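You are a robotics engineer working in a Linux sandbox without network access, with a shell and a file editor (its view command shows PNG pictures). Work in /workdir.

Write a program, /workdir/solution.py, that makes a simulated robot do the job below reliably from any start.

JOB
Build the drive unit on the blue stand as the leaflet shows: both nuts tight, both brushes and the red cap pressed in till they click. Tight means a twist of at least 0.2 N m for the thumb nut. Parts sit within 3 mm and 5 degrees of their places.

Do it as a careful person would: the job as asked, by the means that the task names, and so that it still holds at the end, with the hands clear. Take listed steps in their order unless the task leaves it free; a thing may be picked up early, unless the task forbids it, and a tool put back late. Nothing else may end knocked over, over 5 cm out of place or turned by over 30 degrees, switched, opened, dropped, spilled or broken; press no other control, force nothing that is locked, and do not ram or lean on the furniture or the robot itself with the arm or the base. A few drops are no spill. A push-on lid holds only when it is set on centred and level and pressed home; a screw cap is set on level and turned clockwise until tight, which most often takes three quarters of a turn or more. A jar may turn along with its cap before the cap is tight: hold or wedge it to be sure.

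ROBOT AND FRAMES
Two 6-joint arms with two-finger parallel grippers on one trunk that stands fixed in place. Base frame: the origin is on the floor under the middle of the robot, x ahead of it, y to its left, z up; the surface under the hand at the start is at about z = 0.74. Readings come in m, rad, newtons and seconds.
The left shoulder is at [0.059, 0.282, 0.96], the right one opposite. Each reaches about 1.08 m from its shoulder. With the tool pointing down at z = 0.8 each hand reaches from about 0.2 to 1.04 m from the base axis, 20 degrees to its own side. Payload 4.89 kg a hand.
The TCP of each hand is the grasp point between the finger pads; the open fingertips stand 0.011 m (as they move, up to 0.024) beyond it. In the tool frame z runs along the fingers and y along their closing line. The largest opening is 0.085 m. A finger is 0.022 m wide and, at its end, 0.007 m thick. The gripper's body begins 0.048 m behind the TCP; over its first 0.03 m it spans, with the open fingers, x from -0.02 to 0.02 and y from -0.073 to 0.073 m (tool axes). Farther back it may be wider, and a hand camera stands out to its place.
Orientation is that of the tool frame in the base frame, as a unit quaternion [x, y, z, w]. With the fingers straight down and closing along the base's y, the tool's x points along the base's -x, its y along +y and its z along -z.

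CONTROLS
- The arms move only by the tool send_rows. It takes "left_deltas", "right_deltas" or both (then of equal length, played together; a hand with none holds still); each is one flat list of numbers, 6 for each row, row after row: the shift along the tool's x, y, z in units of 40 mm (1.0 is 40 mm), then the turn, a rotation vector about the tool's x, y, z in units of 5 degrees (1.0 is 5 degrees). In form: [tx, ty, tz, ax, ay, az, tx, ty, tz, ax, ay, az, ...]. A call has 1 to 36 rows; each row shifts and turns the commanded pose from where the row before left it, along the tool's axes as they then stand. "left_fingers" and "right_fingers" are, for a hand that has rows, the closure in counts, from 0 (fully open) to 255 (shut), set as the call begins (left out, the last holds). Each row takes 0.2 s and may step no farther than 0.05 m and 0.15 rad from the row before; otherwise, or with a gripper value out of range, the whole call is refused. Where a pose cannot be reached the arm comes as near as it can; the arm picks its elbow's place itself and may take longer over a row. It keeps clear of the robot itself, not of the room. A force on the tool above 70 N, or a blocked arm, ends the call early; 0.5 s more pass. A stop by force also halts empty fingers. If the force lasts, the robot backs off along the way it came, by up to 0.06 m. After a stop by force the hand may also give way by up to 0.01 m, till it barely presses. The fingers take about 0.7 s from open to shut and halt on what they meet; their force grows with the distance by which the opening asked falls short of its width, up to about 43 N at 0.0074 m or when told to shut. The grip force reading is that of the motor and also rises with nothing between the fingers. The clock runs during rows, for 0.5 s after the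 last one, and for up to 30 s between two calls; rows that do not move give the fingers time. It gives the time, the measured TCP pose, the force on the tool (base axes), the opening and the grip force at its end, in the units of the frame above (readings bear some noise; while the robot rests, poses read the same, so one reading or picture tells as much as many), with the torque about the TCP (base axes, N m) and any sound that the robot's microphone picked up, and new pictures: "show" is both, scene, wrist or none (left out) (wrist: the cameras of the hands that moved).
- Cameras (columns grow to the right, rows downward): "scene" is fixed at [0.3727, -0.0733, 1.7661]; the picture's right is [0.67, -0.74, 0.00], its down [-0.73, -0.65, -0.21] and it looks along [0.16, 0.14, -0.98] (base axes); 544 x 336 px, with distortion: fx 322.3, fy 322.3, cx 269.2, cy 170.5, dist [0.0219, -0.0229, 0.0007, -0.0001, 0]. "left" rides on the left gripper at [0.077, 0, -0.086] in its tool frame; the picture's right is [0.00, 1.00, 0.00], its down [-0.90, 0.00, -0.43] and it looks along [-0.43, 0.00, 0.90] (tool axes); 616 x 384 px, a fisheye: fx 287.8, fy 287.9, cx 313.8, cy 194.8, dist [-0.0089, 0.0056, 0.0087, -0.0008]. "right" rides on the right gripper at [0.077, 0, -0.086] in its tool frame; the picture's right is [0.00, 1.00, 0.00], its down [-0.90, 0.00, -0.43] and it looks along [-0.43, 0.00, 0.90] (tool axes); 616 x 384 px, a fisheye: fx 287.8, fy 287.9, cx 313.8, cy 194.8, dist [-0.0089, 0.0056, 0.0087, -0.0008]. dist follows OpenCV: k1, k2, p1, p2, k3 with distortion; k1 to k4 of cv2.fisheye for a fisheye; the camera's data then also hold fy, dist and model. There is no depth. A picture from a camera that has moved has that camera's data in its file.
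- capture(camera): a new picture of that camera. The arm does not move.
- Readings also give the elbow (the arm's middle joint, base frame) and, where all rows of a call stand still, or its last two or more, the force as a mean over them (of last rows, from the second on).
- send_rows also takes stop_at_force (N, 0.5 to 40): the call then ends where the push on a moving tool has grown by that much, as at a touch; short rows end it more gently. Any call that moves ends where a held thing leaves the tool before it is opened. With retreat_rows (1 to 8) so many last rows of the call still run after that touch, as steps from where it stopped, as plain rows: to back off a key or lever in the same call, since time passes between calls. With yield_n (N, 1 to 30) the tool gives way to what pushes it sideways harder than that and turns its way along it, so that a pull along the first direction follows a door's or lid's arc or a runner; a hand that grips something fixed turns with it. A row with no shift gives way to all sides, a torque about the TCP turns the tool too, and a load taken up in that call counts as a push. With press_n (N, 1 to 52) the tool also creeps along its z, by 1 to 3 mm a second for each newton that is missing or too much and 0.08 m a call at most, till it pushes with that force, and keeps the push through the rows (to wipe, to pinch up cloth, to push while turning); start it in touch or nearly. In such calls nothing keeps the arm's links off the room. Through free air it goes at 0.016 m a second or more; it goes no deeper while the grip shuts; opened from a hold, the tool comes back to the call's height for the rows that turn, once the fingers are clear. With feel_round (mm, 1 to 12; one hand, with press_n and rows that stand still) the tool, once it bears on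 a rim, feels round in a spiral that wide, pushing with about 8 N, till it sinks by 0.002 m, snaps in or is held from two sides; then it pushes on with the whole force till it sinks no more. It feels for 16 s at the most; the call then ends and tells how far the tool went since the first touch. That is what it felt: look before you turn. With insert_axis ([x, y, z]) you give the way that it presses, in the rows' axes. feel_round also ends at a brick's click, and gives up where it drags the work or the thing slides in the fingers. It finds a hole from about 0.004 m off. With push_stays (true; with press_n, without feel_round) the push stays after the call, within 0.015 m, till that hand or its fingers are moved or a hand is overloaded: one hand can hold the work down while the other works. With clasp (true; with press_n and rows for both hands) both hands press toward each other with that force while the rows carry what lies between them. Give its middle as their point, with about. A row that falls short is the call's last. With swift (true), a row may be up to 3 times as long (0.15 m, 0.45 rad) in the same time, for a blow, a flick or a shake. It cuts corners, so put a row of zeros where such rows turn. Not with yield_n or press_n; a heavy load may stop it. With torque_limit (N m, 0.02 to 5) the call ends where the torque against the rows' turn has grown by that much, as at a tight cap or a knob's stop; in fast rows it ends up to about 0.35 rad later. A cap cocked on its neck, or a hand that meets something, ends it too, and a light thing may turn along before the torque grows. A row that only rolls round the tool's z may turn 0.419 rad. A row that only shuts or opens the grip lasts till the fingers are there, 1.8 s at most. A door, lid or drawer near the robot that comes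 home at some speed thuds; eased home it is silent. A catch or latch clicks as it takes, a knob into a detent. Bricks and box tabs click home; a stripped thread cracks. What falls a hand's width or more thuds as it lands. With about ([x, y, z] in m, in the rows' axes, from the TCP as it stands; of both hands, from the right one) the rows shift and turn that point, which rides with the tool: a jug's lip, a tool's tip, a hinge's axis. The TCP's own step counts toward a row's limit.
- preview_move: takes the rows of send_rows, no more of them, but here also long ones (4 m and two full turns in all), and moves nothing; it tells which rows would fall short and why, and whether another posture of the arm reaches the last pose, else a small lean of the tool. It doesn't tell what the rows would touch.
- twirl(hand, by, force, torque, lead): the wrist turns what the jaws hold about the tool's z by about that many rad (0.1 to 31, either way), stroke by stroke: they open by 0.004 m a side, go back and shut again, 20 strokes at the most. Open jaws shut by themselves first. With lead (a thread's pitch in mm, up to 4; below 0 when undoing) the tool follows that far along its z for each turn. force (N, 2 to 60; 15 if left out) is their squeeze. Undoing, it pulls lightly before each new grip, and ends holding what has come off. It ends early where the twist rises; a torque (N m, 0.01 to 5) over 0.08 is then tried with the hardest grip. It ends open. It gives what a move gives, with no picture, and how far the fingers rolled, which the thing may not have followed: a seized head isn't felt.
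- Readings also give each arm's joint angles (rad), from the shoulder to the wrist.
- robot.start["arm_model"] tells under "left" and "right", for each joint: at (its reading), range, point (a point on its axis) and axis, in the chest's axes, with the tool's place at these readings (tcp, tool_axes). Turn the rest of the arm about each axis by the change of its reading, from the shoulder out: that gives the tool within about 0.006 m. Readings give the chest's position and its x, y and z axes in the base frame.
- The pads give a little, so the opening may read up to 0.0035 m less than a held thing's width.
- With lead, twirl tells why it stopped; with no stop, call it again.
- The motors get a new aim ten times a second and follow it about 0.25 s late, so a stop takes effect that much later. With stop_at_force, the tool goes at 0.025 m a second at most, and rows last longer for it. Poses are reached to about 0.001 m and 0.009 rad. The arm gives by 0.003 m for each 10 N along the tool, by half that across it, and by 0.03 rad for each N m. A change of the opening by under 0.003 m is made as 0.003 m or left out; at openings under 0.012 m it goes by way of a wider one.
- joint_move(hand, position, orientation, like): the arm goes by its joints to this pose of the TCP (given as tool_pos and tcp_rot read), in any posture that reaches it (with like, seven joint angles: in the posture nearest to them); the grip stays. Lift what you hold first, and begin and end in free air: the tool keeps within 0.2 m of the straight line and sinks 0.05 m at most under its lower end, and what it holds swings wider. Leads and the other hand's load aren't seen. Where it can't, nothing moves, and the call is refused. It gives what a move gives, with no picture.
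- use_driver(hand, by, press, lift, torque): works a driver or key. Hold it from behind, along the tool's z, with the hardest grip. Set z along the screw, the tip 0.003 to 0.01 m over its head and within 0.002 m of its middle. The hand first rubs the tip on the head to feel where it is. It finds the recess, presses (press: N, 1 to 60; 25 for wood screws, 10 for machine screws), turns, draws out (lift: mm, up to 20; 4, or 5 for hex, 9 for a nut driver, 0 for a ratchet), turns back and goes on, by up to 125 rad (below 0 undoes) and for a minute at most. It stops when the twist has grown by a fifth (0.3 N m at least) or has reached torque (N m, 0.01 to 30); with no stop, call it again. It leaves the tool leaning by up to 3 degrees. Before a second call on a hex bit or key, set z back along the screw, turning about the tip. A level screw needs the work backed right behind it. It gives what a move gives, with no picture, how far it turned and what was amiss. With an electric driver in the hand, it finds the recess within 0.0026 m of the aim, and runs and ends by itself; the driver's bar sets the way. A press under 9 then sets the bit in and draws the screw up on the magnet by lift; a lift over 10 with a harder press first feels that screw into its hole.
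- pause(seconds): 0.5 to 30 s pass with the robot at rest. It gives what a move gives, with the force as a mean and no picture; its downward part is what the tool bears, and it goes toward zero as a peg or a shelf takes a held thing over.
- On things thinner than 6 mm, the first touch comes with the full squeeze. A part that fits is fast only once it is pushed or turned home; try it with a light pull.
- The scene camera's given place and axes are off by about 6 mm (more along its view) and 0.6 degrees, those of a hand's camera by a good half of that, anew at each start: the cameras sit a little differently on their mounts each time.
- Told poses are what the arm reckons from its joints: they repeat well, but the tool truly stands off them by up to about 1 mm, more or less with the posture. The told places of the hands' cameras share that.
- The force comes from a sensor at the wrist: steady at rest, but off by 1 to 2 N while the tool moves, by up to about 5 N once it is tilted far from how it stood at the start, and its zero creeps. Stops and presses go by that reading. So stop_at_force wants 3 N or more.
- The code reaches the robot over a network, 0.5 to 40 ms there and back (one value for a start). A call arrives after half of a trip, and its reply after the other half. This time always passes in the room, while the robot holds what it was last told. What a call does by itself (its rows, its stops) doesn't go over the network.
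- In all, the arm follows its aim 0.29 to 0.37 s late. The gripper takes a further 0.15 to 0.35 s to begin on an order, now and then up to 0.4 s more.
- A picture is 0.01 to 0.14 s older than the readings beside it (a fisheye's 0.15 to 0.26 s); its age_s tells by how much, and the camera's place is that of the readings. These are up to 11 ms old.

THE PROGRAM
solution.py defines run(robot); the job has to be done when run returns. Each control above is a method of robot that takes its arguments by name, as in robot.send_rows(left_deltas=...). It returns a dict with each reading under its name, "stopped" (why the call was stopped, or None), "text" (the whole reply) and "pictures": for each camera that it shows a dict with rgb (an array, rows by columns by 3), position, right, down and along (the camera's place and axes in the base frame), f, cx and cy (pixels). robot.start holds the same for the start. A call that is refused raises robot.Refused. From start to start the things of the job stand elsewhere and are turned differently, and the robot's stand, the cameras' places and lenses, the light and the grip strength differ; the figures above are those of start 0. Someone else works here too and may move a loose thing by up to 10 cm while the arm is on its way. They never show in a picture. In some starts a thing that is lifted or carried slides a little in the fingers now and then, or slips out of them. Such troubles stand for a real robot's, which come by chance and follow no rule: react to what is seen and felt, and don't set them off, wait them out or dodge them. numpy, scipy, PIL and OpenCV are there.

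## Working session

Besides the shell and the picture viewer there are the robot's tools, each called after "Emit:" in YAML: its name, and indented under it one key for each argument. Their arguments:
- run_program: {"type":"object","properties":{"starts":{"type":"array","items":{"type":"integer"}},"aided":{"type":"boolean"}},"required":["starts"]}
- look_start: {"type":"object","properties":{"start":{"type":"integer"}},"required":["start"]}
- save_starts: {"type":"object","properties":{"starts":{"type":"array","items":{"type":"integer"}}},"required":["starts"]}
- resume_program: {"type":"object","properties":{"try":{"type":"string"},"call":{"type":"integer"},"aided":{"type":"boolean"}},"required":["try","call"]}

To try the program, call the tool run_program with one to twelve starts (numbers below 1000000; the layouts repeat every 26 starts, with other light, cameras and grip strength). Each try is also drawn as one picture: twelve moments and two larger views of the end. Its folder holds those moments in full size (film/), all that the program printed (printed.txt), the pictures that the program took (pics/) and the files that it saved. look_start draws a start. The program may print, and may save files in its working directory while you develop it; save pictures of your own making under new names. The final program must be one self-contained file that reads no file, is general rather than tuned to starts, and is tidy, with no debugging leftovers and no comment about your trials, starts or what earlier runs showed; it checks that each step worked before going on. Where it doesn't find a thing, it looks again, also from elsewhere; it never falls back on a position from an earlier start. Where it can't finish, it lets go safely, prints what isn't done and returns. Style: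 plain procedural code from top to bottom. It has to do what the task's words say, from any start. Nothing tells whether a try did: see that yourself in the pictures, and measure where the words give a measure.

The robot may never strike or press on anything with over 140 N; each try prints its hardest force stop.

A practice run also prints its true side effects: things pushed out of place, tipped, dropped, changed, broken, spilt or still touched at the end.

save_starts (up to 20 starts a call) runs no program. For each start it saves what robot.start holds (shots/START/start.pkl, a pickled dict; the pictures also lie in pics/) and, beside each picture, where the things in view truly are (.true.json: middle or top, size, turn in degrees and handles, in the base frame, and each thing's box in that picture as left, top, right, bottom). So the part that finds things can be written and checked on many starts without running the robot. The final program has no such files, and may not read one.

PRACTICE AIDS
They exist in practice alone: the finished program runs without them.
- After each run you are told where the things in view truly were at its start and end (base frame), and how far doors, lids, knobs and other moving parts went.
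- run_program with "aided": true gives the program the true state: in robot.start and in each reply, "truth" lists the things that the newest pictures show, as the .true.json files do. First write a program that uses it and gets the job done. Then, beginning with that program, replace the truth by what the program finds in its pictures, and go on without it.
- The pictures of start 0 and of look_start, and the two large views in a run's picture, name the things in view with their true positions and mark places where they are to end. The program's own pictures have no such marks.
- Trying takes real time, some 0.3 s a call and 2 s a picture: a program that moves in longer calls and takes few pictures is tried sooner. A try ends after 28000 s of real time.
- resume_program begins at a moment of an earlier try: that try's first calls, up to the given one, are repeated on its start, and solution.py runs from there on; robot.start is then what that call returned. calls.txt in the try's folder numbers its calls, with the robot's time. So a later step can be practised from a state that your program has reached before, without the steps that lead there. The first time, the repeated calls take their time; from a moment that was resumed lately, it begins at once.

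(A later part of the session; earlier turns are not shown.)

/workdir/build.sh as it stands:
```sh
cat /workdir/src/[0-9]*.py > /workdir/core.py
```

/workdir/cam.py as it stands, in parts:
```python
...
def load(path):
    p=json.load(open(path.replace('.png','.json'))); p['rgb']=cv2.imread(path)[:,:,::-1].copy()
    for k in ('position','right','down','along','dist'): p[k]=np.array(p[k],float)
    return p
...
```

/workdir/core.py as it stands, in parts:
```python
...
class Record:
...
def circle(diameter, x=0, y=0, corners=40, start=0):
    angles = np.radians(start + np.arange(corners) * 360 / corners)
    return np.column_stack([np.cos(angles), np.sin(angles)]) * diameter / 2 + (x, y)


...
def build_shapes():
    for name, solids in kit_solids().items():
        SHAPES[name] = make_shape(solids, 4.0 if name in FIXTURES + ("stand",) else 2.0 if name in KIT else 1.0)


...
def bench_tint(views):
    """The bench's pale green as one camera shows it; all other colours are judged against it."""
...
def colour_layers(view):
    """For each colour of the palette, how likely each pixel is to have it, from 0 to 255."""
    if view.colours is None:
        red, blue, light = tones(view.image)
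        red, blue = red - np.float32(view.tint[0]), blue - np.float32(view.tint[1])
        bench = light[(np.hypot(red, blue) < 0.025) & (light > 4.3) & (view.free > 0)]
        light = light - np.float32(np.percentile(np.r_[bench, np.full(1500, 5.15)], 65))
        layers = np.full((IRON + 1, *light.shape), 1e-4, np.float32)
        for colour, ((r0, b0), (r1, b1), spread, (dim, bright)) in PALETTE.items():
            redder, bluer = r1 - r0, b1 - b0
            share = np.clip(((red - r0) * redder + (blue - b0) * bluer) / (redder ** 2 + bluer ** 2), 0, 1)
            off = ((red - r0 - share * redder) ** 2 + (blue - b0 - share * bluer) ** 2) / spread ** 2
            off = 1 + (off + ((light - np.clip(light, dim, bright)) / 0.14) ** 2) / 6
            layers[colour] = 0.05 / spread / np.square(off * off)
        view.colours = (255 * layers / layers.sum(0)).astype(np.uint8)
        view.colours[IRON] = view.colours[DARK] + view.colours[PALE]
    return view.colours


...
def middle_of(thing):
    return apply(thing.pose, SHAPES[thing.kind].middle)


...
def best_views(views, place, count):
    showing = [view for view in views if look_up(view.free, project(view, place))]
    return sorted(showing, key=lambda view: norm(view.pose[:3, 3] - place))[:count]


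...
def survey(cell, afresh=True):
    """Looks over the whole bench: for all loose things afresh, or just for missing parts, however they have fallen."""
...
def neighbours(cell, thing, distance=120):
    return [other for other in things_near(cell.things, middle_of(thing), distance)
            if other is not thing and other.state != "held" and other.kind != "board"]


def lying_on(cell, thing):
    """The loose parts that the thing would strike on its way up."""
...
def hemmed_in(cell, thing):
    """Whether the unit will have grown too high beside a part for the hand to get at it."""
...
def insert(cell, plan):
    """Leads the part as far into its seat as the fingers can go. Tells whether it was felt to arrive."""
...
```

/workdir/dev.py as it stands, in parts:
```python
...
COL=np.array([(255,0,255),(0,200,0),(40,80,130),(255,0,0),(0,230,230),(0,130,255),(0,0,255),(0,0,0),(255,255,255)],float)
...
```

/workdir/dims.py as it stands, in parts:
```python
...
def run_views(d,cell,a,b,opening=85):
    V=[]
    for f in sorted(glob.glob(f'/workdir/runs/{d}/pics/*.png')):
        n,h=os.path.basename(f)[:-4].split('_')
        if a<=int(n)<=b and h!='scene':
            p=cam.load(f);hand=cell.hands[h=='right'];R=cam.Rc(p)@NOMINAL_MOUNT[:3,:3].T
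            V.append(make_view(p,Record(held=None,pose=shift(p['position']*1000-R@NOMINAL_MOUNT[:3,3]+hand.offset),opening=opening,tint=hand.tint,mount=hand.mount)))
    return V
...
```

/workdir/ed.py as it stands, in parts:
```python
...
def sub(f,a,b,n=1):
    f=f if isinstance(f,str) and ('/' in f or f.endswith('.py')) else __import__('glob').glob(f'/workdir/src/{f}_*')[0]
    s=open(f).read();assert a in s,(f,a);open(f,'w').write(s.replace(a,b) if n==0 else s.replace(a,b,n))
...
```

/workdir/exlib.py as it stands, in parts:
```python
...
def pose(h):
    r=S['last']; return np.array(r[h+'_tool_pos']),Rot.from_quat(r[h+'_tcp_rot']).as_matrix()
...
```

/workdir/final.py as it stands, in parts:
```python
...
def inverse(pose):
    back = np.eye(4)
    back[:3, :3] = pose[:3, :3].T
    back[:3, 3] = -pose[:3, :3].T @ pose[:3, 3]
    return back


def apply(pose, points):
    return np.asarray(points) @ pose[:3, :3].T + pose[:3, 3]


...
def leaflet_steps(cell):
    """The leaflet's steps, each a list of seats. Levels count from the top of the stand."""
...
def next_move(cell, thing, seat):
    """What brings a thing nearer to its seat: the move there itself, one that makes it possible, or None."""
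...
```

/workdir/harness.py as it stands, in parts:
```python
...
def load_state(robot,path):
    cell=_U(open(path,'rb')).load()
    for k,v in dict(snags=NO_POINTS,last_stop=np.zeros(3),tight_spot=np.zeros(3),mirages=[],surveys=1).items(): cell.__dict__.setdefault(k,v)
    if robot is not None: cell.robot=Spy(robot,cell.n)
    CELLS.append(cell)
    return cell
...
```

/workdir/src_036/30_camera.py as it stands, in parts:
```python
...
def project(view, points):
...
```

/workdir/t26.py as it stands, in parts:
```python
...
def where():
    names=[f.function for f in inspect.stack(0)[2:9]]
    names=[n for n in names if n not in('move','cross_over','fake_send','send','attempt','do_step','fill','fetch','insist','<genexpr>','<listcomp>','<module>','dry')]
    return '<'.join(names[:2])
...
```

View /tmp/m.png

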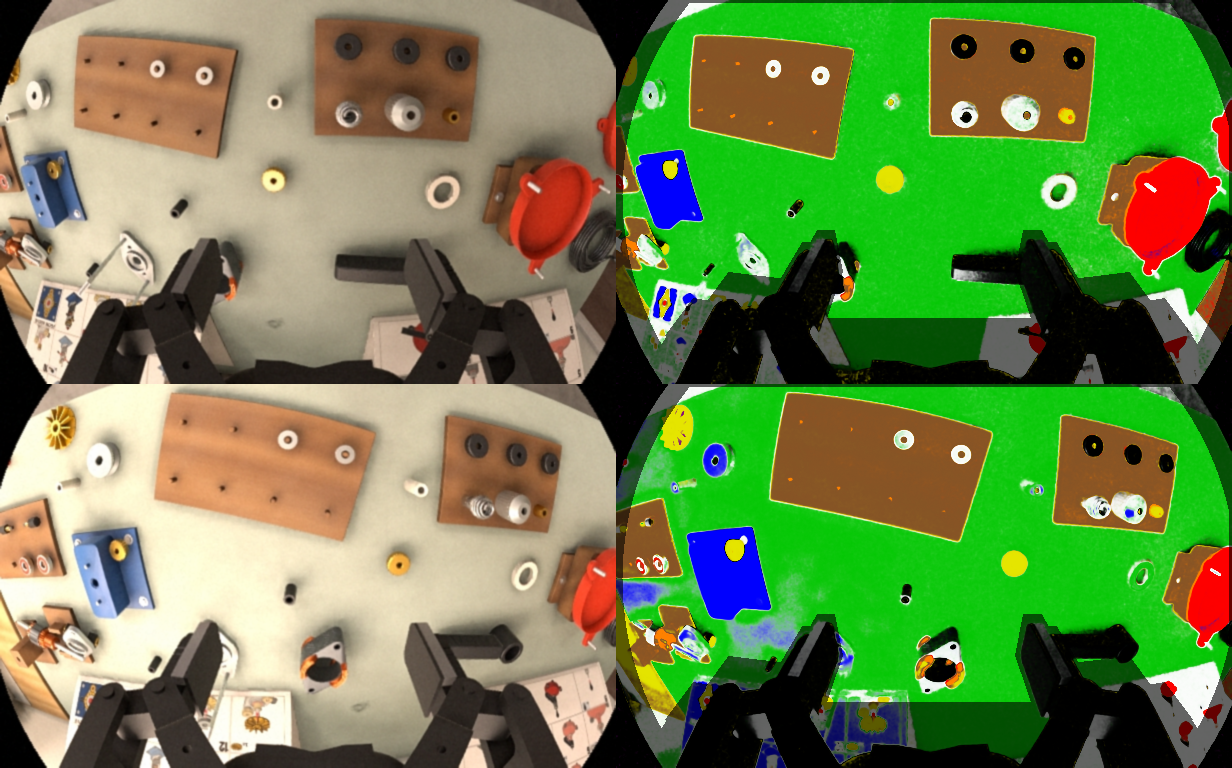

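```bash
cd /workdir && cat > t38.py <<'E'
from dims import *
build_shapes()
d='037_start123'
cell=load_state(None,'cells/123a.pkl')
V=run_views(d,cell,39,95)
print([h.tint for h in cell.hands])
for v in best_views(V,np.array((522,415,757.)),5):
    P=project(v,np.column_stack([circle(10,522.2,414.4,6),np.full(6,775)])).round().astype(int)
    q=project(v,np.array([(550,440,740.)])).round().astype(int)
    print(v.image[P[:,1],P[:,0]].round().astype(int).tolist(),'bench',v.image[q[:,1],q[:,0]].round(), np.percentile(v.image[...,0],[90,99,99.9]))
import json
for r in sorted(glob.glob('runs/0[23][0-9]_start*')):
    if int(r[5:8])<29: continue
    out=[]
    for h in('left','right'):
        F=sorted(glob.glob(r+f'/pics/0[0-9][0-9]_{h}.png'))[1:19:2]
        if not F: continue
        I=[Record(image=cv2.imread(f)[:,:,::-1].astype(np.float32)) for f in F]
        out.append((bench_tint(I).round(2).tolist(),[round(float(np.mean([(i.image[20:220,150:-150,c]>250).mean() for i in I])),2) for c in range(3)]))
    print(r[5:],*out)
E
time python3 t38.py; grep -n "def make_view" -A14 src/30_camera.py
```

```text
[array([ 0.05, -0.16]), array([-0.08, -0.08])]
[[246, 225, 197], [239, 222, 195], [196, 176, 152], [242, 221, 194], [250, 232, 202], [250, 233, 204]] bench [[177. 167. 139.]] [217.05 252.36 254.89]
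[[252, 246, 214], [254, 252, 235], [254, 253, 240], [251, 247, 222], [255, 253, 228], [254, 253, 236]] bench [[206. 194. 163.]] [254.18 254.96 255.  ]
[[250, 240, 211], [251, 244, 217], [243, 223, 195], [229, 206, 181], [207, 190, 164], [241, 231, 205]] bench [[187. 176. 148.]] [217.36 252.32 254.91]
[[253, 249, 221], [253, 251, 233], [253, 250, 225], [237, 234, 211], [249, 246, 226], [250, 247, 224]] bench [[199. 186. 157.]] [249.67 254.88 254.99]
[[217, 200, 171], [224, 206, 181], [245, 239, 214], [222, 208, 180], [241, 222, 192], [234, 228, 198]] bench [[186. 174. 147.]] [250.28 254.87 254.99]
029_start107 ([-0.09, -0.09], [0.01, 0.01, 0.0]) ([-0.15, -0.06], [0.0, 0.0, 0.0])
029_start113 ([-0.07, -0.07], [0.0, 0.0, 0.0]) ([-0.06, -0.07], [0.0, 0.0, 0.0])
029_start116 ([-0.12, -0.04], [0.0, 0.0, 0.01]) ([-0.1, -0.01], [0.0, 0.0, 0.0])
029_start45 ([-0.13, -0.04], [0.0, 0.01, 0.01]) ([-0.1, -0.08], [0.0, 0.0, 0.0])
030_start114 ([-0.11, -0.07], [0.0, 0.0, 0.0]) ([-0.06, -0.08], [0.01, 0.0, 0.0])
030_start118 ([-0.06, -0.1], [0.0, 0.0, 0.0]) ([-0.04, -0.12], [0.04, 0.02, 0.01])
030_start120 ([-0.08, -0.06], [0.01, 0.01, 0.01]) ([-0.11, -0.04], [0.0, 0.0, 0.0])
030_start121 ([-0.12, -0.09], [0.0, 0.0, 0.0]) ([-0.07, -0.11], [0.0, 0.0, 0.0])
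031_start10
031_start11
032_start106 ([-0.05, -0.1], [0.0, 0.0, 0.0]) ([-0.13, -0.04], [0.0, 0.0, 0.0])
032_start126 ([-0.05, -0.13], [0.03, 0.04, 0.01]) ([-0.08, -0.1], [0.01, 0.0, 0.0])
032_start127 ([-0.1, -0.07], [0.0, 0.0, 0.0]) ([-0.05, -0.09], [0.01, 0.0, 0.0])
032_start140 ([-0.08, -0.06], [0.01, 0.01, 0.01]) ([-0.05, -0.07], [0.0, 0.0, 0.0])
033_start109 ([-0.07, -0.12], [0.01, 0.02, 0.01]) ([-0.02, -0.13], [0.01, 0.0, 0.0])
033_start110 ([-0.09, -0.1], [0.0, 0.0, 0.0]) ([-0.07, -0.1], [0.0, 0.0, 0.0])
033_start111 ([-0.19, -0.05], [0.0, 0.0, 0.0]) ([-0.08, -0.11], [0.0, 0.0, 0.0])
033_start112 ([-0.01, -0.12], [0.01, 0.0, 0.0]) ([-0.08, -0.05], [0.0, 0.0, 0.0])
034_start117 ([-0.12, -0.05], [0.0, 0.0, 0.0]) ([-0.08, -0.07], [0.0, 0.0, 0.0])
034_start122 ([-0.06, -0.11], [0.0, 0.0, 0.0]) ([-0.03, -0.13], [0.01, 0.01, 0.0])
034_start125 ([-0.04, -0.11], [0.0, 0.0, 0.0]) ([-0.04, -0.11], [0.0, 0.0, 0.0])
034_start128 ([-0.14, -0.04], [0.0, 0.01, 0.01]) ([-0.09, -0.05], [0.02, 0.01, 0.01])
035_start125 ([-0.04, -0.11], [0.0, 0.0, 0.0]) ([-0.04, -0.11], [0.0, 0.0, 0.0])
035_start142 ([-0.1, -0.06], [0.0, 0.01, 0.01]) ([-0.11, -0.04], [0.01, 0.01, 0.01])
035_start27 ([-0.05, -0.08], [0.0, 0.0, 0.0]) ([-0.05, -0.11], [0.0, 0.0, 0.0])
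035_start30 ([-0.1, -0.05], [0.0, 0.0, 0.0]) ([-0.06, -0.06], [0.0, 0.0, 0.0])
036_start108 ([-0.06, -0.09], [0.0, 0.0, 0.0]) ([-0.06, -0.1], [0.0, 0.0, 0.0])
036_start115 ([-0.08, -0.13], [0.0, 0.0, 0.0]) ([-0.06, -0.12], [0.0, 0.0, 0.0])
036_start119 ([-0.1, -0.03], [0.01, 0.01, 0.01]) ([-0.11, -0.02], [0.0, 0.0, 0.01])
036_start129 ([-0.07, -0.07], [0.0, 0.0, 0.0]) ([-0.1, -0.05], [0.0, 0.0, 0.0])
037_start104 ([-0.05, -0.1], [0.0, 0.0, 0.0]) ([-0.06, -0.11], [0.0, 0.0, 0.0])
037_start105 ([-0.15, -0.03], [0.0, 0.01, 0.01]) ([-0.08, -0.07], [0.0, 0.0, 0.0])
037_start123 ([0.05, -0.16], [0.16, 0.06, 0.0]) ([-0.08, -0.08], [0.0, 0.01, 0.0])
037_start124 ([-0.09, 0.0], [0.0, 0.0, 0.01]) ([-0.05, -0.03], [0.02, 0.0, 0.0])
44:def make_view(picture, hand):
45-    """A hand camera's picture with its pose. The camera's axes are told more finely than the tool's."""
46-    tool = shift(hand.pose[:3, 3])
47-    told = np.column_stack([picture["right"], picture["down"], picture["along"]])
48-    tool[:3, :3] = Rotation.from_matrix(told @ NOMINAL_MOUNT[:3, :3].T).as_matrix()
49-    fingers = np.stack(hand_boxes(hand.opening), 1)[:-3] + [[-0.7], [0.7]]
50-    view = Record(tool=tool, pose=tool @ hand.mount, tint=hand.tint, fingers=fingers if hand.held else None,
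51-                  focal=np.array([picture["f"], picture["fy"]]), centre=np.array([picture["cx"], picture["cy"]]),
52-                  distortion=np.array(picture["dist"], float), colours=None,
53-                  image=cv2.GaussianBlur(np.asarray(picture["rgb"], np.float32), (0, 0), 0.7))
54-    view.free = free_pixels(view, () if hand.held else fingers)
55-    return view
56-
57-
58-def look_up(layers, pixels, layer=None):
real	0m11.892s
user	0m10.921s
sys	0m0.443s
```

```bash
cd /workdir && cp core.py core_old.py && cat > e.py <<'E'
from ed import *
sub(35,'''    """For each colour of the palette, how likely each pixel is to have it, from 0 to 255."""''',
'''    """For each colour of the palette, how likely each pixel is to have it, from 0 to 255.

    Where red is overexposed, blue tells how far a pixel lies on the way from the bench's green to white.
    """''')
sub(35,'''        bench = light[''','''        red = np.where(view.image[..., 0] > 243, np.maximum(red, np.minimum(2 * blue, 0.1)), red)
        bench = light[''')
E
python3 e.py && sh build.sh && cat > t37.py <<'E'
from dims import *
import core_old
build_shapes()
d='037_start123'
cell=load_state(None,'cells/123a.pkl')
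V=run_views(d,cell,39,95)
B=best_views(V,np.array((522,415,757.)),3)
def classes(v): return (np.einsum('kij,kc->ijc',colour_layers(v)[:9]/255,COL)*(0.4+0.6*v.free[...,None])).astype(np.uint8)
cv2.imwrite('/tmp/m.png',np.vstack([np.hstack([np.clip(b.image,0,255).astype(np.uint8)[:,:,::-1],classes(b)]) for b in B[:2]]))
print(colour_layers(B[0]).dtype)
cell.things=[cell.stand]
it=iter(V);core.look_from=lambda *a,**k:next(it)
cell.surveys=0;core.survey(cell)
print('; '.join(f"{t.kind} {middle_of(t).round().astype(int)} {getattr(t,'score',1):.2f}" for t in cell.things))
E
cat > t39.py <<'E'
from dims import *
import core_old
for r in sorted(glob.glob('runs/03[0-9]_start*')):
    out=[]
    for h in('left','right'):
        F=sorted(glob.glob(r+f'/pics/*_{h}.png'))
        if len(F)<20: continue
        ld=lambda f:Record(image=cv2.GaussianBlur(cv2.imread(f)[:,:,::-1].astype(np.float32),(0,0),.7),colours=None,free=np.ones((384,616)))
        tint=bench_tint([ld(f) for f in F[2:7]]);worst=0
        for f in F[8::14]:
            v=ld(f);v.tint=tint;a=colour_layers(v)[:9].argmax(0);v.colours=None;b=core_old.colour_layers(v)[:9].argmax(0)
            worst=max(worst,(a!=b)[20:240,100:-100].mean())
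        out.append(round(100*float(worst),1))
    print(r[14:],out,end='; ')
E
(timeout 100 python3 t39.py > /tmp/t39.txt &) ; time python3 t37.py; sleep 5; cat /tmp/t39.txt
```

```text
uint8
stand [616  50 763] 1.00; board [500 259 744] 0.90; board [ 566 -154  744] 0.85; post [ 767 -234  770] 0.79; cradle [ 734 -106  754] 0.72; armature [ 736 -151  762] 0.64; field [732 328 763] 0.69; bracket [724 -51 763] 0.74; shield [733 189 803] 0.74; fan [418   0 746] 0.77; pulley [475  78 749] 0.80; bearing [ 597 -127  759] 0.76; bearing [596 -73 759] 0.74; brush [534 -86 756] 0.75; brush [ 536 -159  756] 0.72; cap [ 432 -140  748] 0.83; nut [583  85 753] 0.90; nut [606 407 747] 0.87; collar [ 425 -280  747] 0.85; washer [494 344 758] 0.91; washer [480 292 758] 0.90; long sleeve [495  19 757] 0.82; long sleeve [522 414 757] 0.73; short sleeve [762  83 753] 0.79; short sleeve [641 290 753] 0.72
114 [0.0, 0.0]; 118 [0.0, 0.0]; 120 [0.0, 0.0]; 121 [0.0, 0.0]; 10 []; 11 []; 106 [0.0, 0.0]; 126 [4.5, 0.0]; 127 [0.0, 0.0]; 140 [0.0, 0.0]; 109 [0.0, 0.0]; 110 [0.0, 0.0]; 111 [0.0, 0.0]; 112 [0.0, 0.0]; 117 [0.0, 0.0]; 122 [0.0, 0.0]; 125 [0.0, 0.0]; 128 [0.0, 0.0]; 125 [0.0, 0.0]; 142 [0.0, 0.0]; 27 [0.0, 0.0]; 30 [0.0, 0.0]; 108 [0.0, 0.0]; 115 [0.0, 0.0]; 119 [0.0, 0.0]; 129 [0.0, 0.0]; 104 [0.0, 0.0]; 105 [0.0, 0.0]; 123 [1.0, 0.0]; 124 [0.0, 1.1]; real	1m11.558s
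user	1m8.832s
sys	0m1.472s
```

View /tmp/m.png

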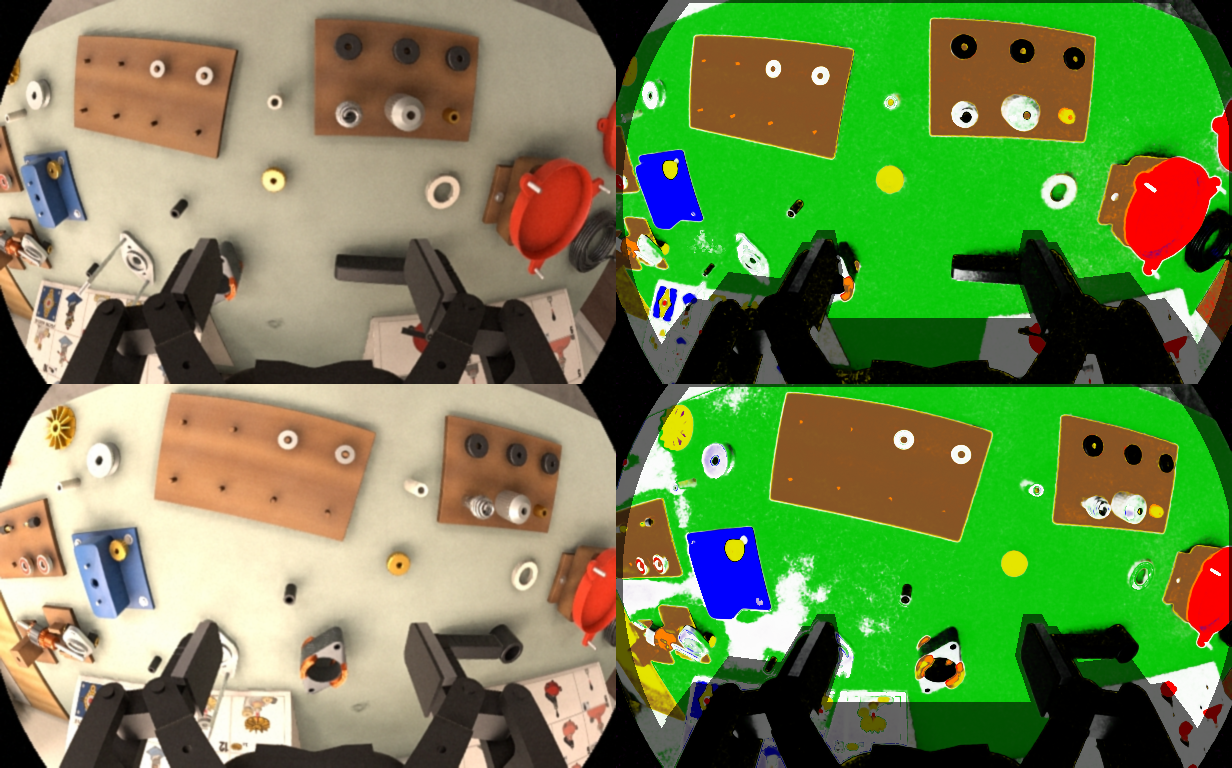

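```bash
cd /workdir && cat > t40.py <<'E'
from dims import *
import sys
build_shapes()
for L in sys.argv[1:]:
    cell=load_state(None,f'cells/{L}.pkl');cell.steps=leaflet_steps(cell);cell.set_aside=[]
    for seat in sum(cell.steps,[]):
        th=[t for t in cell.things if t.kind==seat.kind and t.state=='loose'][0]
        if seat.kind=='armature': break
        th.pose=seat.poses[0];th.state='fixed'
    s=''
    for n in range(4):
        p=next_move(cell,th,seat)
        if not p: s+='FAIL';break
        s+=f"{p.thing.kind[:3]} p{p.grip.pitch} z{apply(inverse(p.grip.pose),p.grip.pads)[2]:.0f} {'OK' if p.seat is seat else '> '}"
        p.thing.pose=p.target;cell.set_aside.append(p.thing)
        if p.seat is seat: break
    print(L,s,end=' | ',flush=True)
E
(python3 t40.py $(seq 0 12) > /tmp/a.txt 2>&1 &); python3 t40.py $(seq 13 25); sleep 8; cat /tmp/a.txt; echo; python3 strip.py; grep -n "^def search_round" -A32 final.py
```

```text
13 arm p75 z123 OK | 14 bra p0 z20 > arm p-75 z121 OK | 15 arm p-75 z123 OK | 16 arm p-75 z121 OK | 17 arm p-90 z84 > arm p-75 z124 OK | 18 arm p-75 z124 OK | 19 arm p-90 z84 > arm p-75 z121 OK | 20 arm p-75 z123 OK | 21 arm p-75 z124 OK | 22 arm p75 z121 OK | 23 bra p0 z20 > arm p75 z121 OK | 24 arm p75 z124 OK | 25 arm p-75 z123 OK | 0 arm p-75 z121 OK | 1 arm p-75 z121 OK | 2 arm p-105 z83 > arm p-75 z121 OK | 3 arm p-75 z124 OK | 4 arm p-60 z120 OK | 5 arm p-75 z123 OK | 6 arm p75 z124 OK | 7 arm p-75 z123 OK | 8 arm p75 z124 OK | 9 arm p-75 z124 OK | 10 arm p-75 z121 OK | 11 arm p75 z121 OK | 12 FAIL | 
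unused globals {'run'}
2376 lines; long: []
1264:def search_round(cell, kind, place):
1265-    """Looks for a part round the place where it was last known to be, and for what it may have knocked away."""
1266-    middle = np.r_[place[:2], BENCH]
1267-    hand = nearer_hand(cell, middle)
1268-    views = [look_from(cell, hand, viewpoint(middle + (ahead, aside, 0), 270, 0, off_axis=0))
1269-             for ahead, aside in ((-100, -70), (30, -70), (30, 70), (-100, 70))]
1270-    low = np.maximum(0, (middle[:2] - 250 - cell.area.places[0, 0]) // CELL).astype(int)
1271-    window = np.s_[low[0]:low[0] + 250, low[1]:low[1] + 250]
1272-    places = cell.area.places[window]
1273-    volume = colour_volume(views, places[0, 0], places[-1, -1] + CELL / 2)
1274-    allowed = cell.area.allowed[window] & (norm(places - middle[:2]) < 170) & worth_searching(cell, places)
1275-
1276-    def search(wanted, known):
1277-        return [thing for thing in find_things(volume, views, [wanted], known, allowed, True) if thing.score > 0.58]
1278-
1279-    found = search(kind, cell.things)
1280-    for other in things_near(cell.things, middle, 90):
1281-        if other.state == "loose" and other.kind != "board":
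1282-            rest = [thing for thing in cell.things + found if thing is not other]
1283-            seen = examine(other.kind, [other.pose], views, rest)
1284-            if other.kind in FIXTURES and seen.score > 0.65:
1285-                other.pose = seen.pose
1286-            for moved in search(other.kind, rest) if seen.score < 0.35 else ():
1287-                other.pose = moved.pose
1288-                found = found or search(kind, cell.things)
1289-    cell.things += found
1290-    return found
1291-
1292-
1293-# ---------------------------------------------------------------- choosing a grip
1294-
1295-def band(width, low, high, least=3.0, spins=(0,), aside=0.0, droop=0, grazing=False, pitches=(0, 180), cost=0):
1296-    """A stretch along a part where the pads may hold it: its width, its ends, how much of it they must cover.
```

```bash
cd /workdir && cat t11.py | cut -c1-220; (timeout 120 python3 t11.py 12 | cut -c1-600) ; mkdir -p /tmp/old && cat src_036/[0-9]*.py > /tmp/old/core.py && cat > t41.py <<'E'
import sys
if sys.argv[1]=='old': sys.path.insert(0,'/tmp/old')
from dims import *
build_shapes();print(core.__file__)
cell=load_state(None,f'cells/12.pkl');cell.steps=leaflet_steps(cell);cell.set_aside=[]
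for seat in sum(cell.steps,[]):
    th=[t for t in cell.things if t.kind==seat.kind and t.state=='loose'][0]
    if seat.kind=='armature': break
    th.pose=seat.poses[0];th.state='fixed'
print(middle_of(th),th.pose[:3,2],cell.stand.pose[:3,3],[(t.kind,middle_of(t).round().tolist()) for t in neighbours(cell,th,70)],[t.kind for t in lying_on(cell,th)])
p=next_move(cell,th,seat);print(p and (p.thing.kind,p.grip.pitch))
cell=load_state(None,f'cells/12.pkl');cell.steps=leaflet_steps(cell);cell.set_aside=[]
print('hemmed',[t.kind for t in cell.things if hemmed_in(cell,t)])
E
python3 t41.py old & python3 t41.py new; wait; grep -h "PLAN" runs/035_start142/printed.txt | cut -c1-120 | head -14
```

```text
from dims import *
import sys
build_shapes();base=load_state(None,'s20_78.pkl')
for i in map(int,sys.argv[1:]):
    cell=load_state(None,f'cells/{i}.pkl');out=[];t=time.time();cell.steps=leaflet_steps(cell);cell.set_aside=[];cell.clutter=np.vstack([cell.clutter]+[apply(cell.stand.pose, np.column_stack([circle(12, *bolt, 12), np.fu
    for th in [x for x in cell.things if hemmed_in(cell,x)]:
        p=plan_aside(cell,th);out.append(f'CLEAR {th.kind} {(middle_of(th)-cell.stand.pose[:3,3])[:2].round()} '+(f'p{p.grip.pitch} w{p.grip.width:.0f} c{p.pick_cost:.1f}' if p else 'FAIL'))
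        if p: th.pose=p.target
    for step in cell.steps:
      for seat in step:
        for n in range(4):
            parts=[x for x in cell.things if x.kind==seat.kind and x.state=='loose']
            if not parts: out.append(f'NO {seat.kind}');break
            th=min(parts,key=lambda part:(len(lying_on(cell,part)),-part.score))
            p=next_move(cell,th,seat)
            if not p: out.append(f'FAIL {seat.kind} {middle_of(th).round()}');th.pose=seat.poses[0];th.state='fixed';break
            if p.seat is not seat or p.pick_cost>2.9 or (p.cost-p.pick_cost-p.grip.cost)>3.9 or abs(p.grip.pitch)>45 and seat.kind not in('brush','armature'):
                out.append(f"{'' if p.seat is seat else 'ASIDE('+seat.kind+') '}{p.thing.kind} {p.hand.name[0]} p{p.grip.pitch} w{p.grip.width:.0f} lean{angle_between(p.pick[:3,2],-Z):.0f} c{p.pick_cost:.1f}/{(p.cost-p.p
            p.thing.pose=p.target;cell.set_aside.append(p.thing)
            if p.seat is seat: p.thing.state='fixed';break
    print(i,f'{time.time()-t:.0f}s','; '.join(out),flush=True)
12 72s CLEAR armature [ 12. -40.] p-90 w39 c5.9; ASIDE(nut) nut l p150 w25 lean30 c1.1/2.2; nut l p60 w25 lean30 c1.0/2.4
/tmp/old/core.py
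[627.42   9.7  765.23] [0.96 0.27 0.01] [615.49  49.47 739.98] [('stand', [615.0, 49.0, 763.0]), ('cradle', [710.0, -100.0, 754.0]), ('field', [615.0, 49.0, 830.0]), ('shield', [615.0, 49.0, 843.0]), ('bearing', [615.0, 49.0, 792.0]), ('short sleeve', [654.0, 50.0, 801.0]), ('short sleeve', [576.0, 49.0, 801.0])] []
None
hemmed ['armature']
/workdir/core.py
[627.42   9.7  765.23] [0.96 0.27 0.01] [615.49  49.47 739.98] [('stand', [615.0, 49.0, 763.0]), ('cradle', [710.0, -100.0, 754.0]), ('field', [615.0, 49.0, 830.0]), ('shield', [615.0, 49.0, 843.0]), ('bearing', [615.0, 49.0, 792.0]), ('short sleeve', [654.0, 50.0, 801.0]), ('short sleeve', [576.0, 49.0, 801.0])] []
None
hemmed ['armature']
   PLAN shield left 0 5.70 [0.65 0.15 0.95] True
   PLAN bearing right 0 30 [1.29 0.04 2.22] True
   PLAN short sleeve left 30 12.70 [1.49 1.03 5.08] True
   PLAN short sleeve left -30 12.70 [1.49 1.02 5.09] True
   PLAN field left 0 56 [0.68 0.03 0.71] True
   PLAN field left 0 56 [0.68 0.03 0.71] True
   PLAN armature left -75 23.60 [3.61 0.5  6.27] True
   PLAN long sleeve left 0 12.90 [0.79 0.   2.32] True
   PLAN long sleeve left 0 12.90 [0.79 0.   2.32] True
   PLAN bracket right 30 56.50 [1.5  2.13 4.66] True
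   PLAN bearing right 0 30 [1.6  0.   3.47] True
   PLAN washer left 0 18 [1.  0.5 2.2] True
   PLAN washer left 0 18 [1.  0.5 2.2] True
   PLAN nut left -135 25 [2.4  1.58 5.7 ] False
```

```bash
cd /workdir && python3 strip.py && cp final.py solution.py && cp final.py final_038.py && cp -r src src_038
```

```text
unused globals {'run'}
2376 lines; long: []
```

Emit:
run_program:
  starts: [123,132,135,151]

```text
start 123: the program ran to its end; ended at 1549 s after 727 calls; force stops 1, the hardest at 91 N; side effects: none; picture: runs/038_start123/film.png
truly, at the start (base frame, m): end shield middle [0.733, 0.189, 0.803], turned 100.0 degrees; field stack middle [0.731, 0.328, 0.763], turned 68.0 degrees; motor armature middle [0.734, -0.151, 0.763], turned 169.0 degrees; brush bracket middle [0.722, -0.051, 0.763], turned -118.0 degrees; ball bearing middle [0.594, -0.073, 0.759], turned -89.0 degrees; short sleeve middle [0.761, 0.083, 0.753], turned -107.0 degrees; long sleeve middle [0.494, 0.02, 0.757], turned -38.0 degrees; thick washer middle [0.493, 0.345, 0.758], turned -105.0 degrees; ball bearing middle [0.596, -0.127, 0.759], turned -89.0 degrees; short sleeve middle [0.64, 0.291, 0.753], turned -17.0 degrees; long sleeve middle [0.521, 0.415, 0.757], turned -119.0 degrees; thick washer middle [0.479, 0.292, 0.758], turned -105.0 degrees; shaft collar middle [0.423, -0.28, 0.747], turned 168.0 degrees; cooling fan middle [0.418, 0.0, 0.746], turned -13.0 degrees; belt pulley middle [0.474, 0.078, 0.749], turned -137.0 degrees; thumb nut middle [0.582, 0.085, 0.753], turned 26.0 degrees
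truly, at the end (base frame, m): end shield middle [0.742, 0.222, 0.769], turned 164.0 degrees; field stack middle [0.739, 0.211, 0.768], turned 165.0 degrees; motor armature middle [0.744, 0.228, 0.769], turned 164.0 degrees; brush bracket middle [0.752, 0.261, 0.77], turned -3.0 degrees; ball bearing middle [0.729, 0.173, 0.767], turned -18.0 degrees; short sleeve middle [0.765, 0.174, 0.75], turned -19.0 degrees; long sleeve middle [0.781, 0.237, 0.751], turned -15.0 degrees; thick washer middle [0.493, 0.345, 0.758], turned -105.0 degrees; ball bearing middle [0.599, -0.129, 0.762], turned -85.0 degrees; short sleeve middle [0.698, 0.19, 0.785], turned -14.0 degrees; long sleeve middle [0.713, 0.251, 0.786], turned 165.0 degrees; thick washer middle [0.479, 0.292, 0.758], turned -105.0 degrees; shaft collar middle [0.423, -0.28, 0.747], turned 168.0 degrees; cooling fan middle [0.418, 0.0, 0.746], turned -13.0 degrees; belt pulley middle [0.474, 0.078, 0.749], turned -137.0 degrees; thumb nut middle [0.615, 0.22, 0.747], turned 26.0 degrees
Setback: the right arm was stopped: stopped in row 6 (right hand): the held thing left the tool; the commanded pose is now the measured one
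Setback: the bracket has turned in the fingers
Setback: the right arm was stopped: stopped in row 19 (right hand): the force on the tool passed its limit at 91 N (the readings are from after the stop); the commanded pose is now the measured one
Setback: no bracket could be taken up
Setback: no bracket could be taken up
Setback: no bracket could be taken up
Setback: no bracket could be taken up
Setback: no bracket could be taken up
Setback: no bracket could be taken up
Setback: no bracket could be taken up
Not finished: could not fit the bracket. These parts are not fitted or not fast: bracket, bearing, washer, washer, nut, nut, brush, brush, collar, fan, pulley, cap.

start 132: the program ran to its end; ended at 1314 s after 624 calls; force stops 0; side effects: none; picture: runs/038_start132/film.png
truly, at the start (base frame, m): end shield middle [0.725, 0.142, 0.803], turned 76.0 degrees; field stack middle [0.66, 0.343, 0.763], turned 38.0 degrees; motor armature middle [0.775, -0.25, 0.769], turned -179.0 degrees; brush bracket middle [0.704, -0.046, 0.763], turned -48.0 degrees; ball bearing middle [0.582, -0.074, 0.759], turned -90.0 degrees; short sleeve middle [0.537, 0.111, 0.753], turned -170.0 degrees; long sleeve middle [0.613, 0.104, 0.763], turned 10.0 degrees; thick washer middle [0.507, 0.331, 0.758], turned -90.0 degrees; ball bearing middle [0.582, -0.128, 0.759], turned -90.0 degrees; short sleeve middle [0.648, 0.199, 0.753], turned 4.0 degrees; long sleeve middle [0.708, 0.211, 0.757], turned 90.0 degrees; thick washer middle [0.507, 0.277, 0.758], turned -90.0 degrees; shaft collar middle [0.449, -0.112, 0.747], turned 171.0 degrees; cooling fan middle [0.439, -0.033, 0.746], turned -106.0 degrees; belt pulley middle [0.483, 0.1, 0.749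], turned 127.0 degrees; thumb nut middle [0.756, 0.232, 0.747], turned -157.0 degrees
truly, at the end (base frame, m): end shield middle [0.615, 0.051, 0.843], turned 90.0 degrees; field stack middle [0.615, 0.05, 0.83], turned 90.0 degrees; motor armature middle [0.615, 0.05, 0.85], turned 109.0 degrees; brush bracket middle [0.615, 0.05, 0.878], turned -90.0 degrees; ball bearing middle [0.615, 0.051, 0.892], turned -102.0 degrees; short sleeve middle [0.654, 0.05, 0.801], turned -171.0 degrees; long sleeve middle [0.654, 0.05, 0.862], turned -60.0 degrees; thick washer middle [0.576, 0.05, 0.889], turned -90.0 degrees; ball bearing middle [0.615, 0.05, 0.792], turned -90.0 degrees; short sleeve middle [0.576, 0.05, 0.801], turned 3.0 degrees; long sleeve middle [0.576, 0.05, 0.862], turned 90.0 degrees; thick washer middle [0.654, 0.05, 0.889], turned -90.0 degrees; shaft collar middle [0.615, 0.051, 0.904], turned 170.0 degrees; cooling fan middle [0.616, 0.05, 0.918], turned -120.0 degrees; belt pulley middle [0.615, 0.051, 0.933], turned 127.0 degrees; thumb nut middle [0.576, 0.051, 0.898], turned 174.0 degrees
The drive unit is built.

start 135: the program ran to its end; ended at 1278 s after 600 calls; force stops 0; side effects: none; picture: runs/038_start135/film.png
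truly, at the start (base frame, m): end shield middle [0.627, 0.14, 0.803], turned 94.0 degrees; field stack middle [0.615, 0.311, 0.763], turned 147.0 degrees; motor armature middle [0.705, -0.178, 0.76], turned 136.0 degrees; brush bracket middle [0.668, -0.123, 0.767], turned -61.0 degrees; ball bearing middle [0.554, -0.143, 0.759], turned -102.0 degrees; short sleeve middle [0.441, 0.066, 0.753], turned -94.0 degrees; long sleeve middle [0.67, -0.08, 0.757], turned -34.0 degrees; thick washer middle [0.435, 0.294, 0.758], turned -90.0 degrees; ball bearing middle [0.543, -0.196, 0.759], turned -102.0 degrees; short sleeve middle [0.48, 0.359, 0.753], turned -6.0 degrees; long sleeve middle [0.624, 0.222, 0.757], turned 144.0 degrees; thick washer middle [0.436, 0.24, 0.758], turned -90.0 degrees; shaft collar middle [0.717, -0.008, 0.747], turned -62.0 degrees; cooling fan middle [0.37, -0.091, 0.746], turned 166.0 degrees; belt pulley middle [0.404, 0.006, 0.749], turned -72.0 degrees; thumb nut middle [0.576, -0.066, 0.75], turned 156.0 degrees
truly, at the end (base frame, m): end shield middle [0.565, 0.0, 0.843], turned 90.0 degrees; field stack middle [0.565, 0.0, 0.83], turned 91.0 degrees; motor armature middle [0.565, 0.0, 0.85], turned 180.0 degrees; brush bracket middle [0.565, 0.0, 0.878], turned -90.0 degrees; ball bearing middle [0.565, 0.0, 0.892], turned -102.0 degrees; short sleeve middle [0.525, 0.0, 0.801], turned -94.0 degrees; long sleeve middle [0.526, 0.0, 0.862], turned -163.0 degrees; thick washer middle [0.604, 0.0, 0.889], turned -89.0 degrees; ball bearing middle [0.565, 0.0, 0.792], turned -88.0 degrees; short sleeve middle [0.604, 0.0, 0.801], turned -26.0 degrees; long sleeve middle [0.604, 0.0, 0.862], turned 124.0 degrees; thick washer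 middle [0.526, 0.0, 0.889], turned -90.0 degrees; shaft collar middle [0.565, 0.0, 0.904], turned -61.0 degrees; cooling fan middle [0.565, 0.0, 0.918], turned -179.0 degrees; belt pulley middle [0.565, 0.001, 0.933], turned -71.0 degrees; thumb nut middle [0.604, 0.0, 0.898], turned 5.0 degrees
The drive unit is built.

start 151: the program ran to its end; ended at 1422 s after 656 calls; force stops 0; side effects: none; picture: runs/038_start151/film.png
truly, at the start (base frame, m): end shield middle [0.775, 0.186, 0.803], turned -15.0 degrees; field stack middle [0.753, 0.34, 0.763], turned -169.0 degrees; motor armature middle [0.564, -0.052, 0.761], turned 32.0 degrees; brush bracket middle [0.849, 0.034, 0.756], turned -138.0 degrees; ball bearing middle [0.708, -0.06, 0.759], turned -97.0 degrees; short sleeve middle [0.526, 0.145, 0.753], turned 129.0 degrees; long sleeve middle [0.706, 0.251, 0.746], turned -86.0 degrees; thick washer middle [0.6, 0.339, 0.758], turned -88.0 degrees; ball bearing middle [0.702, -0.114, 0.759], turned -97.0 degrees; short sleeve middle [0.762, 0.429, 0.753], turned 132.0 degrees; long sleeve middle [0.526, 0.295, 0.757], turned 9.0 degrees; thick washer middle [0.602, 0.285, 0.758], turned -88.0 degrees; shaft collar middle [0.545, -0.228, 0.747], turned -147.0 degrees; cooling fan middle [0.586, -0.086, 0.746], turned -101.0 degrees; belt pulley middle [0.585, 0.039, 0.749], turned -14.0 degrees; thumb nut middle [0.714, 0.092, 0.753], turned 127.0 degrees
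truly, at the end (base frame, m): end shield middle [0.715, 0.05, 0.843], turned -90.0 degrees; field stack middle [0.715, 0.05, 0.83], turned -90.0 degrees; motor armature middle [0.715, 0.05, 0.85], turned 174.0 degrees; brush bracket middle [0.716, 0.05, 0.878], turned -90.0 degrees; ball bearing middle [0.715, 0.05, 0.792], turned 15.0 degrees; short sleeve middle [0.755, 0.051, 0.801], turned -170.0 degrees; long sleeve middle [0.676, 0.051, 0.862], turned -84.0 degrees; thick washer middle [0.677, 0.05, 0.889], turned -90.0 degrees; ball bearing middle [0.716, 0.05, 0.892], turned -107.0 degrees; short sleeve middle [0.676, 0.05, 0.801], turned 133.0 degrees; long sleeve middle [0.754, 0.05, 0.862], turned 9.0 degrees; thick washer middle [0.755, 0.05, 0.889], turned -89.0 degrees; shaft collar middle [0.716, 0.05, 0.904], turned -146.0 degrees; cooling fan middle [0.716, 0.05, 0.918], turned -90.0 degrees; belt pulley middle [0.716, 0.05, 0.933], turned -12.0 degrees; thumb nut middle [0.676, 0.05, 0.898], turned 146.0 degrees
Setback: the left arm was stopped: stopped in row 5 (left hand): the held thing left the tool; the commanded pose is now the measured one
The drive unit is built.
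```

```bash
cd /workdir; grep -n "pause" runs/038_start123/calls.txt | head; python3 - <<'E'
import glob,json,os
import numpy as np
L=[l.split() for l in open('/workdir/runs/038_start123/calls.txt')]
L=[l for l in L if l and l[0].isdigit()]
caps=[l for l in L if l[3]=='capture']
F=sorted([f for f in glob.glob('/workdir/runs/038_start123/pics/*.json') if not os.path.basename(f).startswith('000')],key=lambda f:int(os.path.basename(f).split('_')[0]))
print(len(caps),len(F))
P=[int(l[0]) for l in L if l[3]=='pause']
m={int(c[0]):f for c,f in zip(caps,F)}
for l in L:
    n=int(l[0])
    if P[1]-30<n<P[2]+14:
        s=''
        if n in m:
            j=json.load(open(m[n]));R=np.column_stack([j['right'],j['down'],j['along']])@np.column_stack([(0,1,0),(-.9,0,-.43),(-.43,0,.9)]).T
            s=f"{os.path.basename(m[n])[:-5]} tcp {(1000*np.array(j['position'])-R@(77,0,-86)).round()} z {R[:,2].round(2)} x {R[:,0].round(2)}"
        print(*l,s)
E
```

```text
123:123 248.3 s pause
339:339 777.7 s pause
343:343 788.6 s pause
406:406 932.7 s pause
459:459 1034.3 s pause
512:512 1136.2 s pause
565:565 1237.6 s pause
618:618 1339.1 s pause
671:671 1441.1 s pause
724:724 1542.6 s pause
287 287
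310 708.6 s capture 354_right tcp [721.  29. 854.] z [-0.  0. -1.] x [ 0.89 -0.45 -0.  ]
311 710.9 s send_rows 
312 710.9 s capture 356_right tcp [658. -96. 854.] z [-0.  0. -1.] x [ 0.89 -0.45 -0.  ]
313 716.5 s send_rows 
314 716.5 s capture 359_right tcp [697.  31. 852.] z [-0.  0. -1.] x [ 0.96 -0.28 -0.  ]
315 718.8 s send_rows 
316 718.8 s capture 361_right tcp [ 659. -104.  852.] z [ 0.  0. -1.] x [ 0.96 -0.28 -0.  ]
317 727.9 s send_rows 
318 727.9 s capture 363_right tcp [ 716. -129.  851.] z [-0. -0. -1.] x [-0.85  0.52 -0.  ]
319 730.2 s send_rows 
320 730.2 s capture 365_right tcp [788. -10. 851.] z [ 0.  0. -1.] x [-0.85  0.52  0.  ]
321 733.6 s send_rows 
322 733.6 s capture 367_right tcp [736. -46. 807.] z [-0.44  0.01 -0.89] x [-0.76  0.52  0.38]
323 735.1 s send_rows 
324 737.0 s send_rows 
325 738.8 s send_rows 
326 740.6 s send_rows 
327 744.1 s send_rows 
328 744.1 s capture 373_right tcp [ 624.   49. 1000.] z [-0.5   0.   -0.87] x [-0.87  0.    0.5 ]
329 746.5 s send_rows 
330 750.2 s send_rows 
331 750.3 s capture 376_right tcp [624.  50. 917.] z [-0.5   0.   -0.86] x [-0.86 -0.    0.5 ]
332 752.8 s send_rows 
333 754.1 s send_rows 
334 771.3 s send_rows 
335 771.3 s capture 381_right tcp [625.  49. 916.] z [-0.5  -0.   -0.86] x [-0.86 -0.01  0.5 ]
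336 773.7 s send_rows 
337 774.7 s send_rows 
338 774.7 s capture 384_right tcp [624.  49. 916.] z [-0.51  0.01 -0.86] x [-0.86  0.01  0.51]
339 777.7 s pause 
340 781.1 s send_rows 
341 782.5 s send_rows 
342 787.1 s send_rows 
343 788.6 s pause 
344 791.1 s send_rows 
345 792.5 s send_rows 
346 799.1 s send_rows 
347 804.5 s send_rows 
348 804.5 s capture 394_left tcp [696. 131. 922.] z [-0.01 -0.   -1.  ] x [-1.   -0.01  0.01]
349 806.8 s send_rows 
350 806.8 s capture 396_left tcp [821. 130. 922.] z [-0.01 -0.   -1.  ] x [-1.   -0.01  0.01]
351 809.1 s send_rows 
352 809.2 s capture 398_left tcp [819. 268. 923.] z [-0.01 -0.   -1.  ] x [-1.   -0.01  0.01]
353 811.5 s send_rows 
354 811.5 s capture 400_left tcp [690. 266. 924.] z [-0.01 -0.   -1.  ] x [-1.   -0.01  0.01]
355 833.9 s send_rows 
356 835.2 s send_rows 
```

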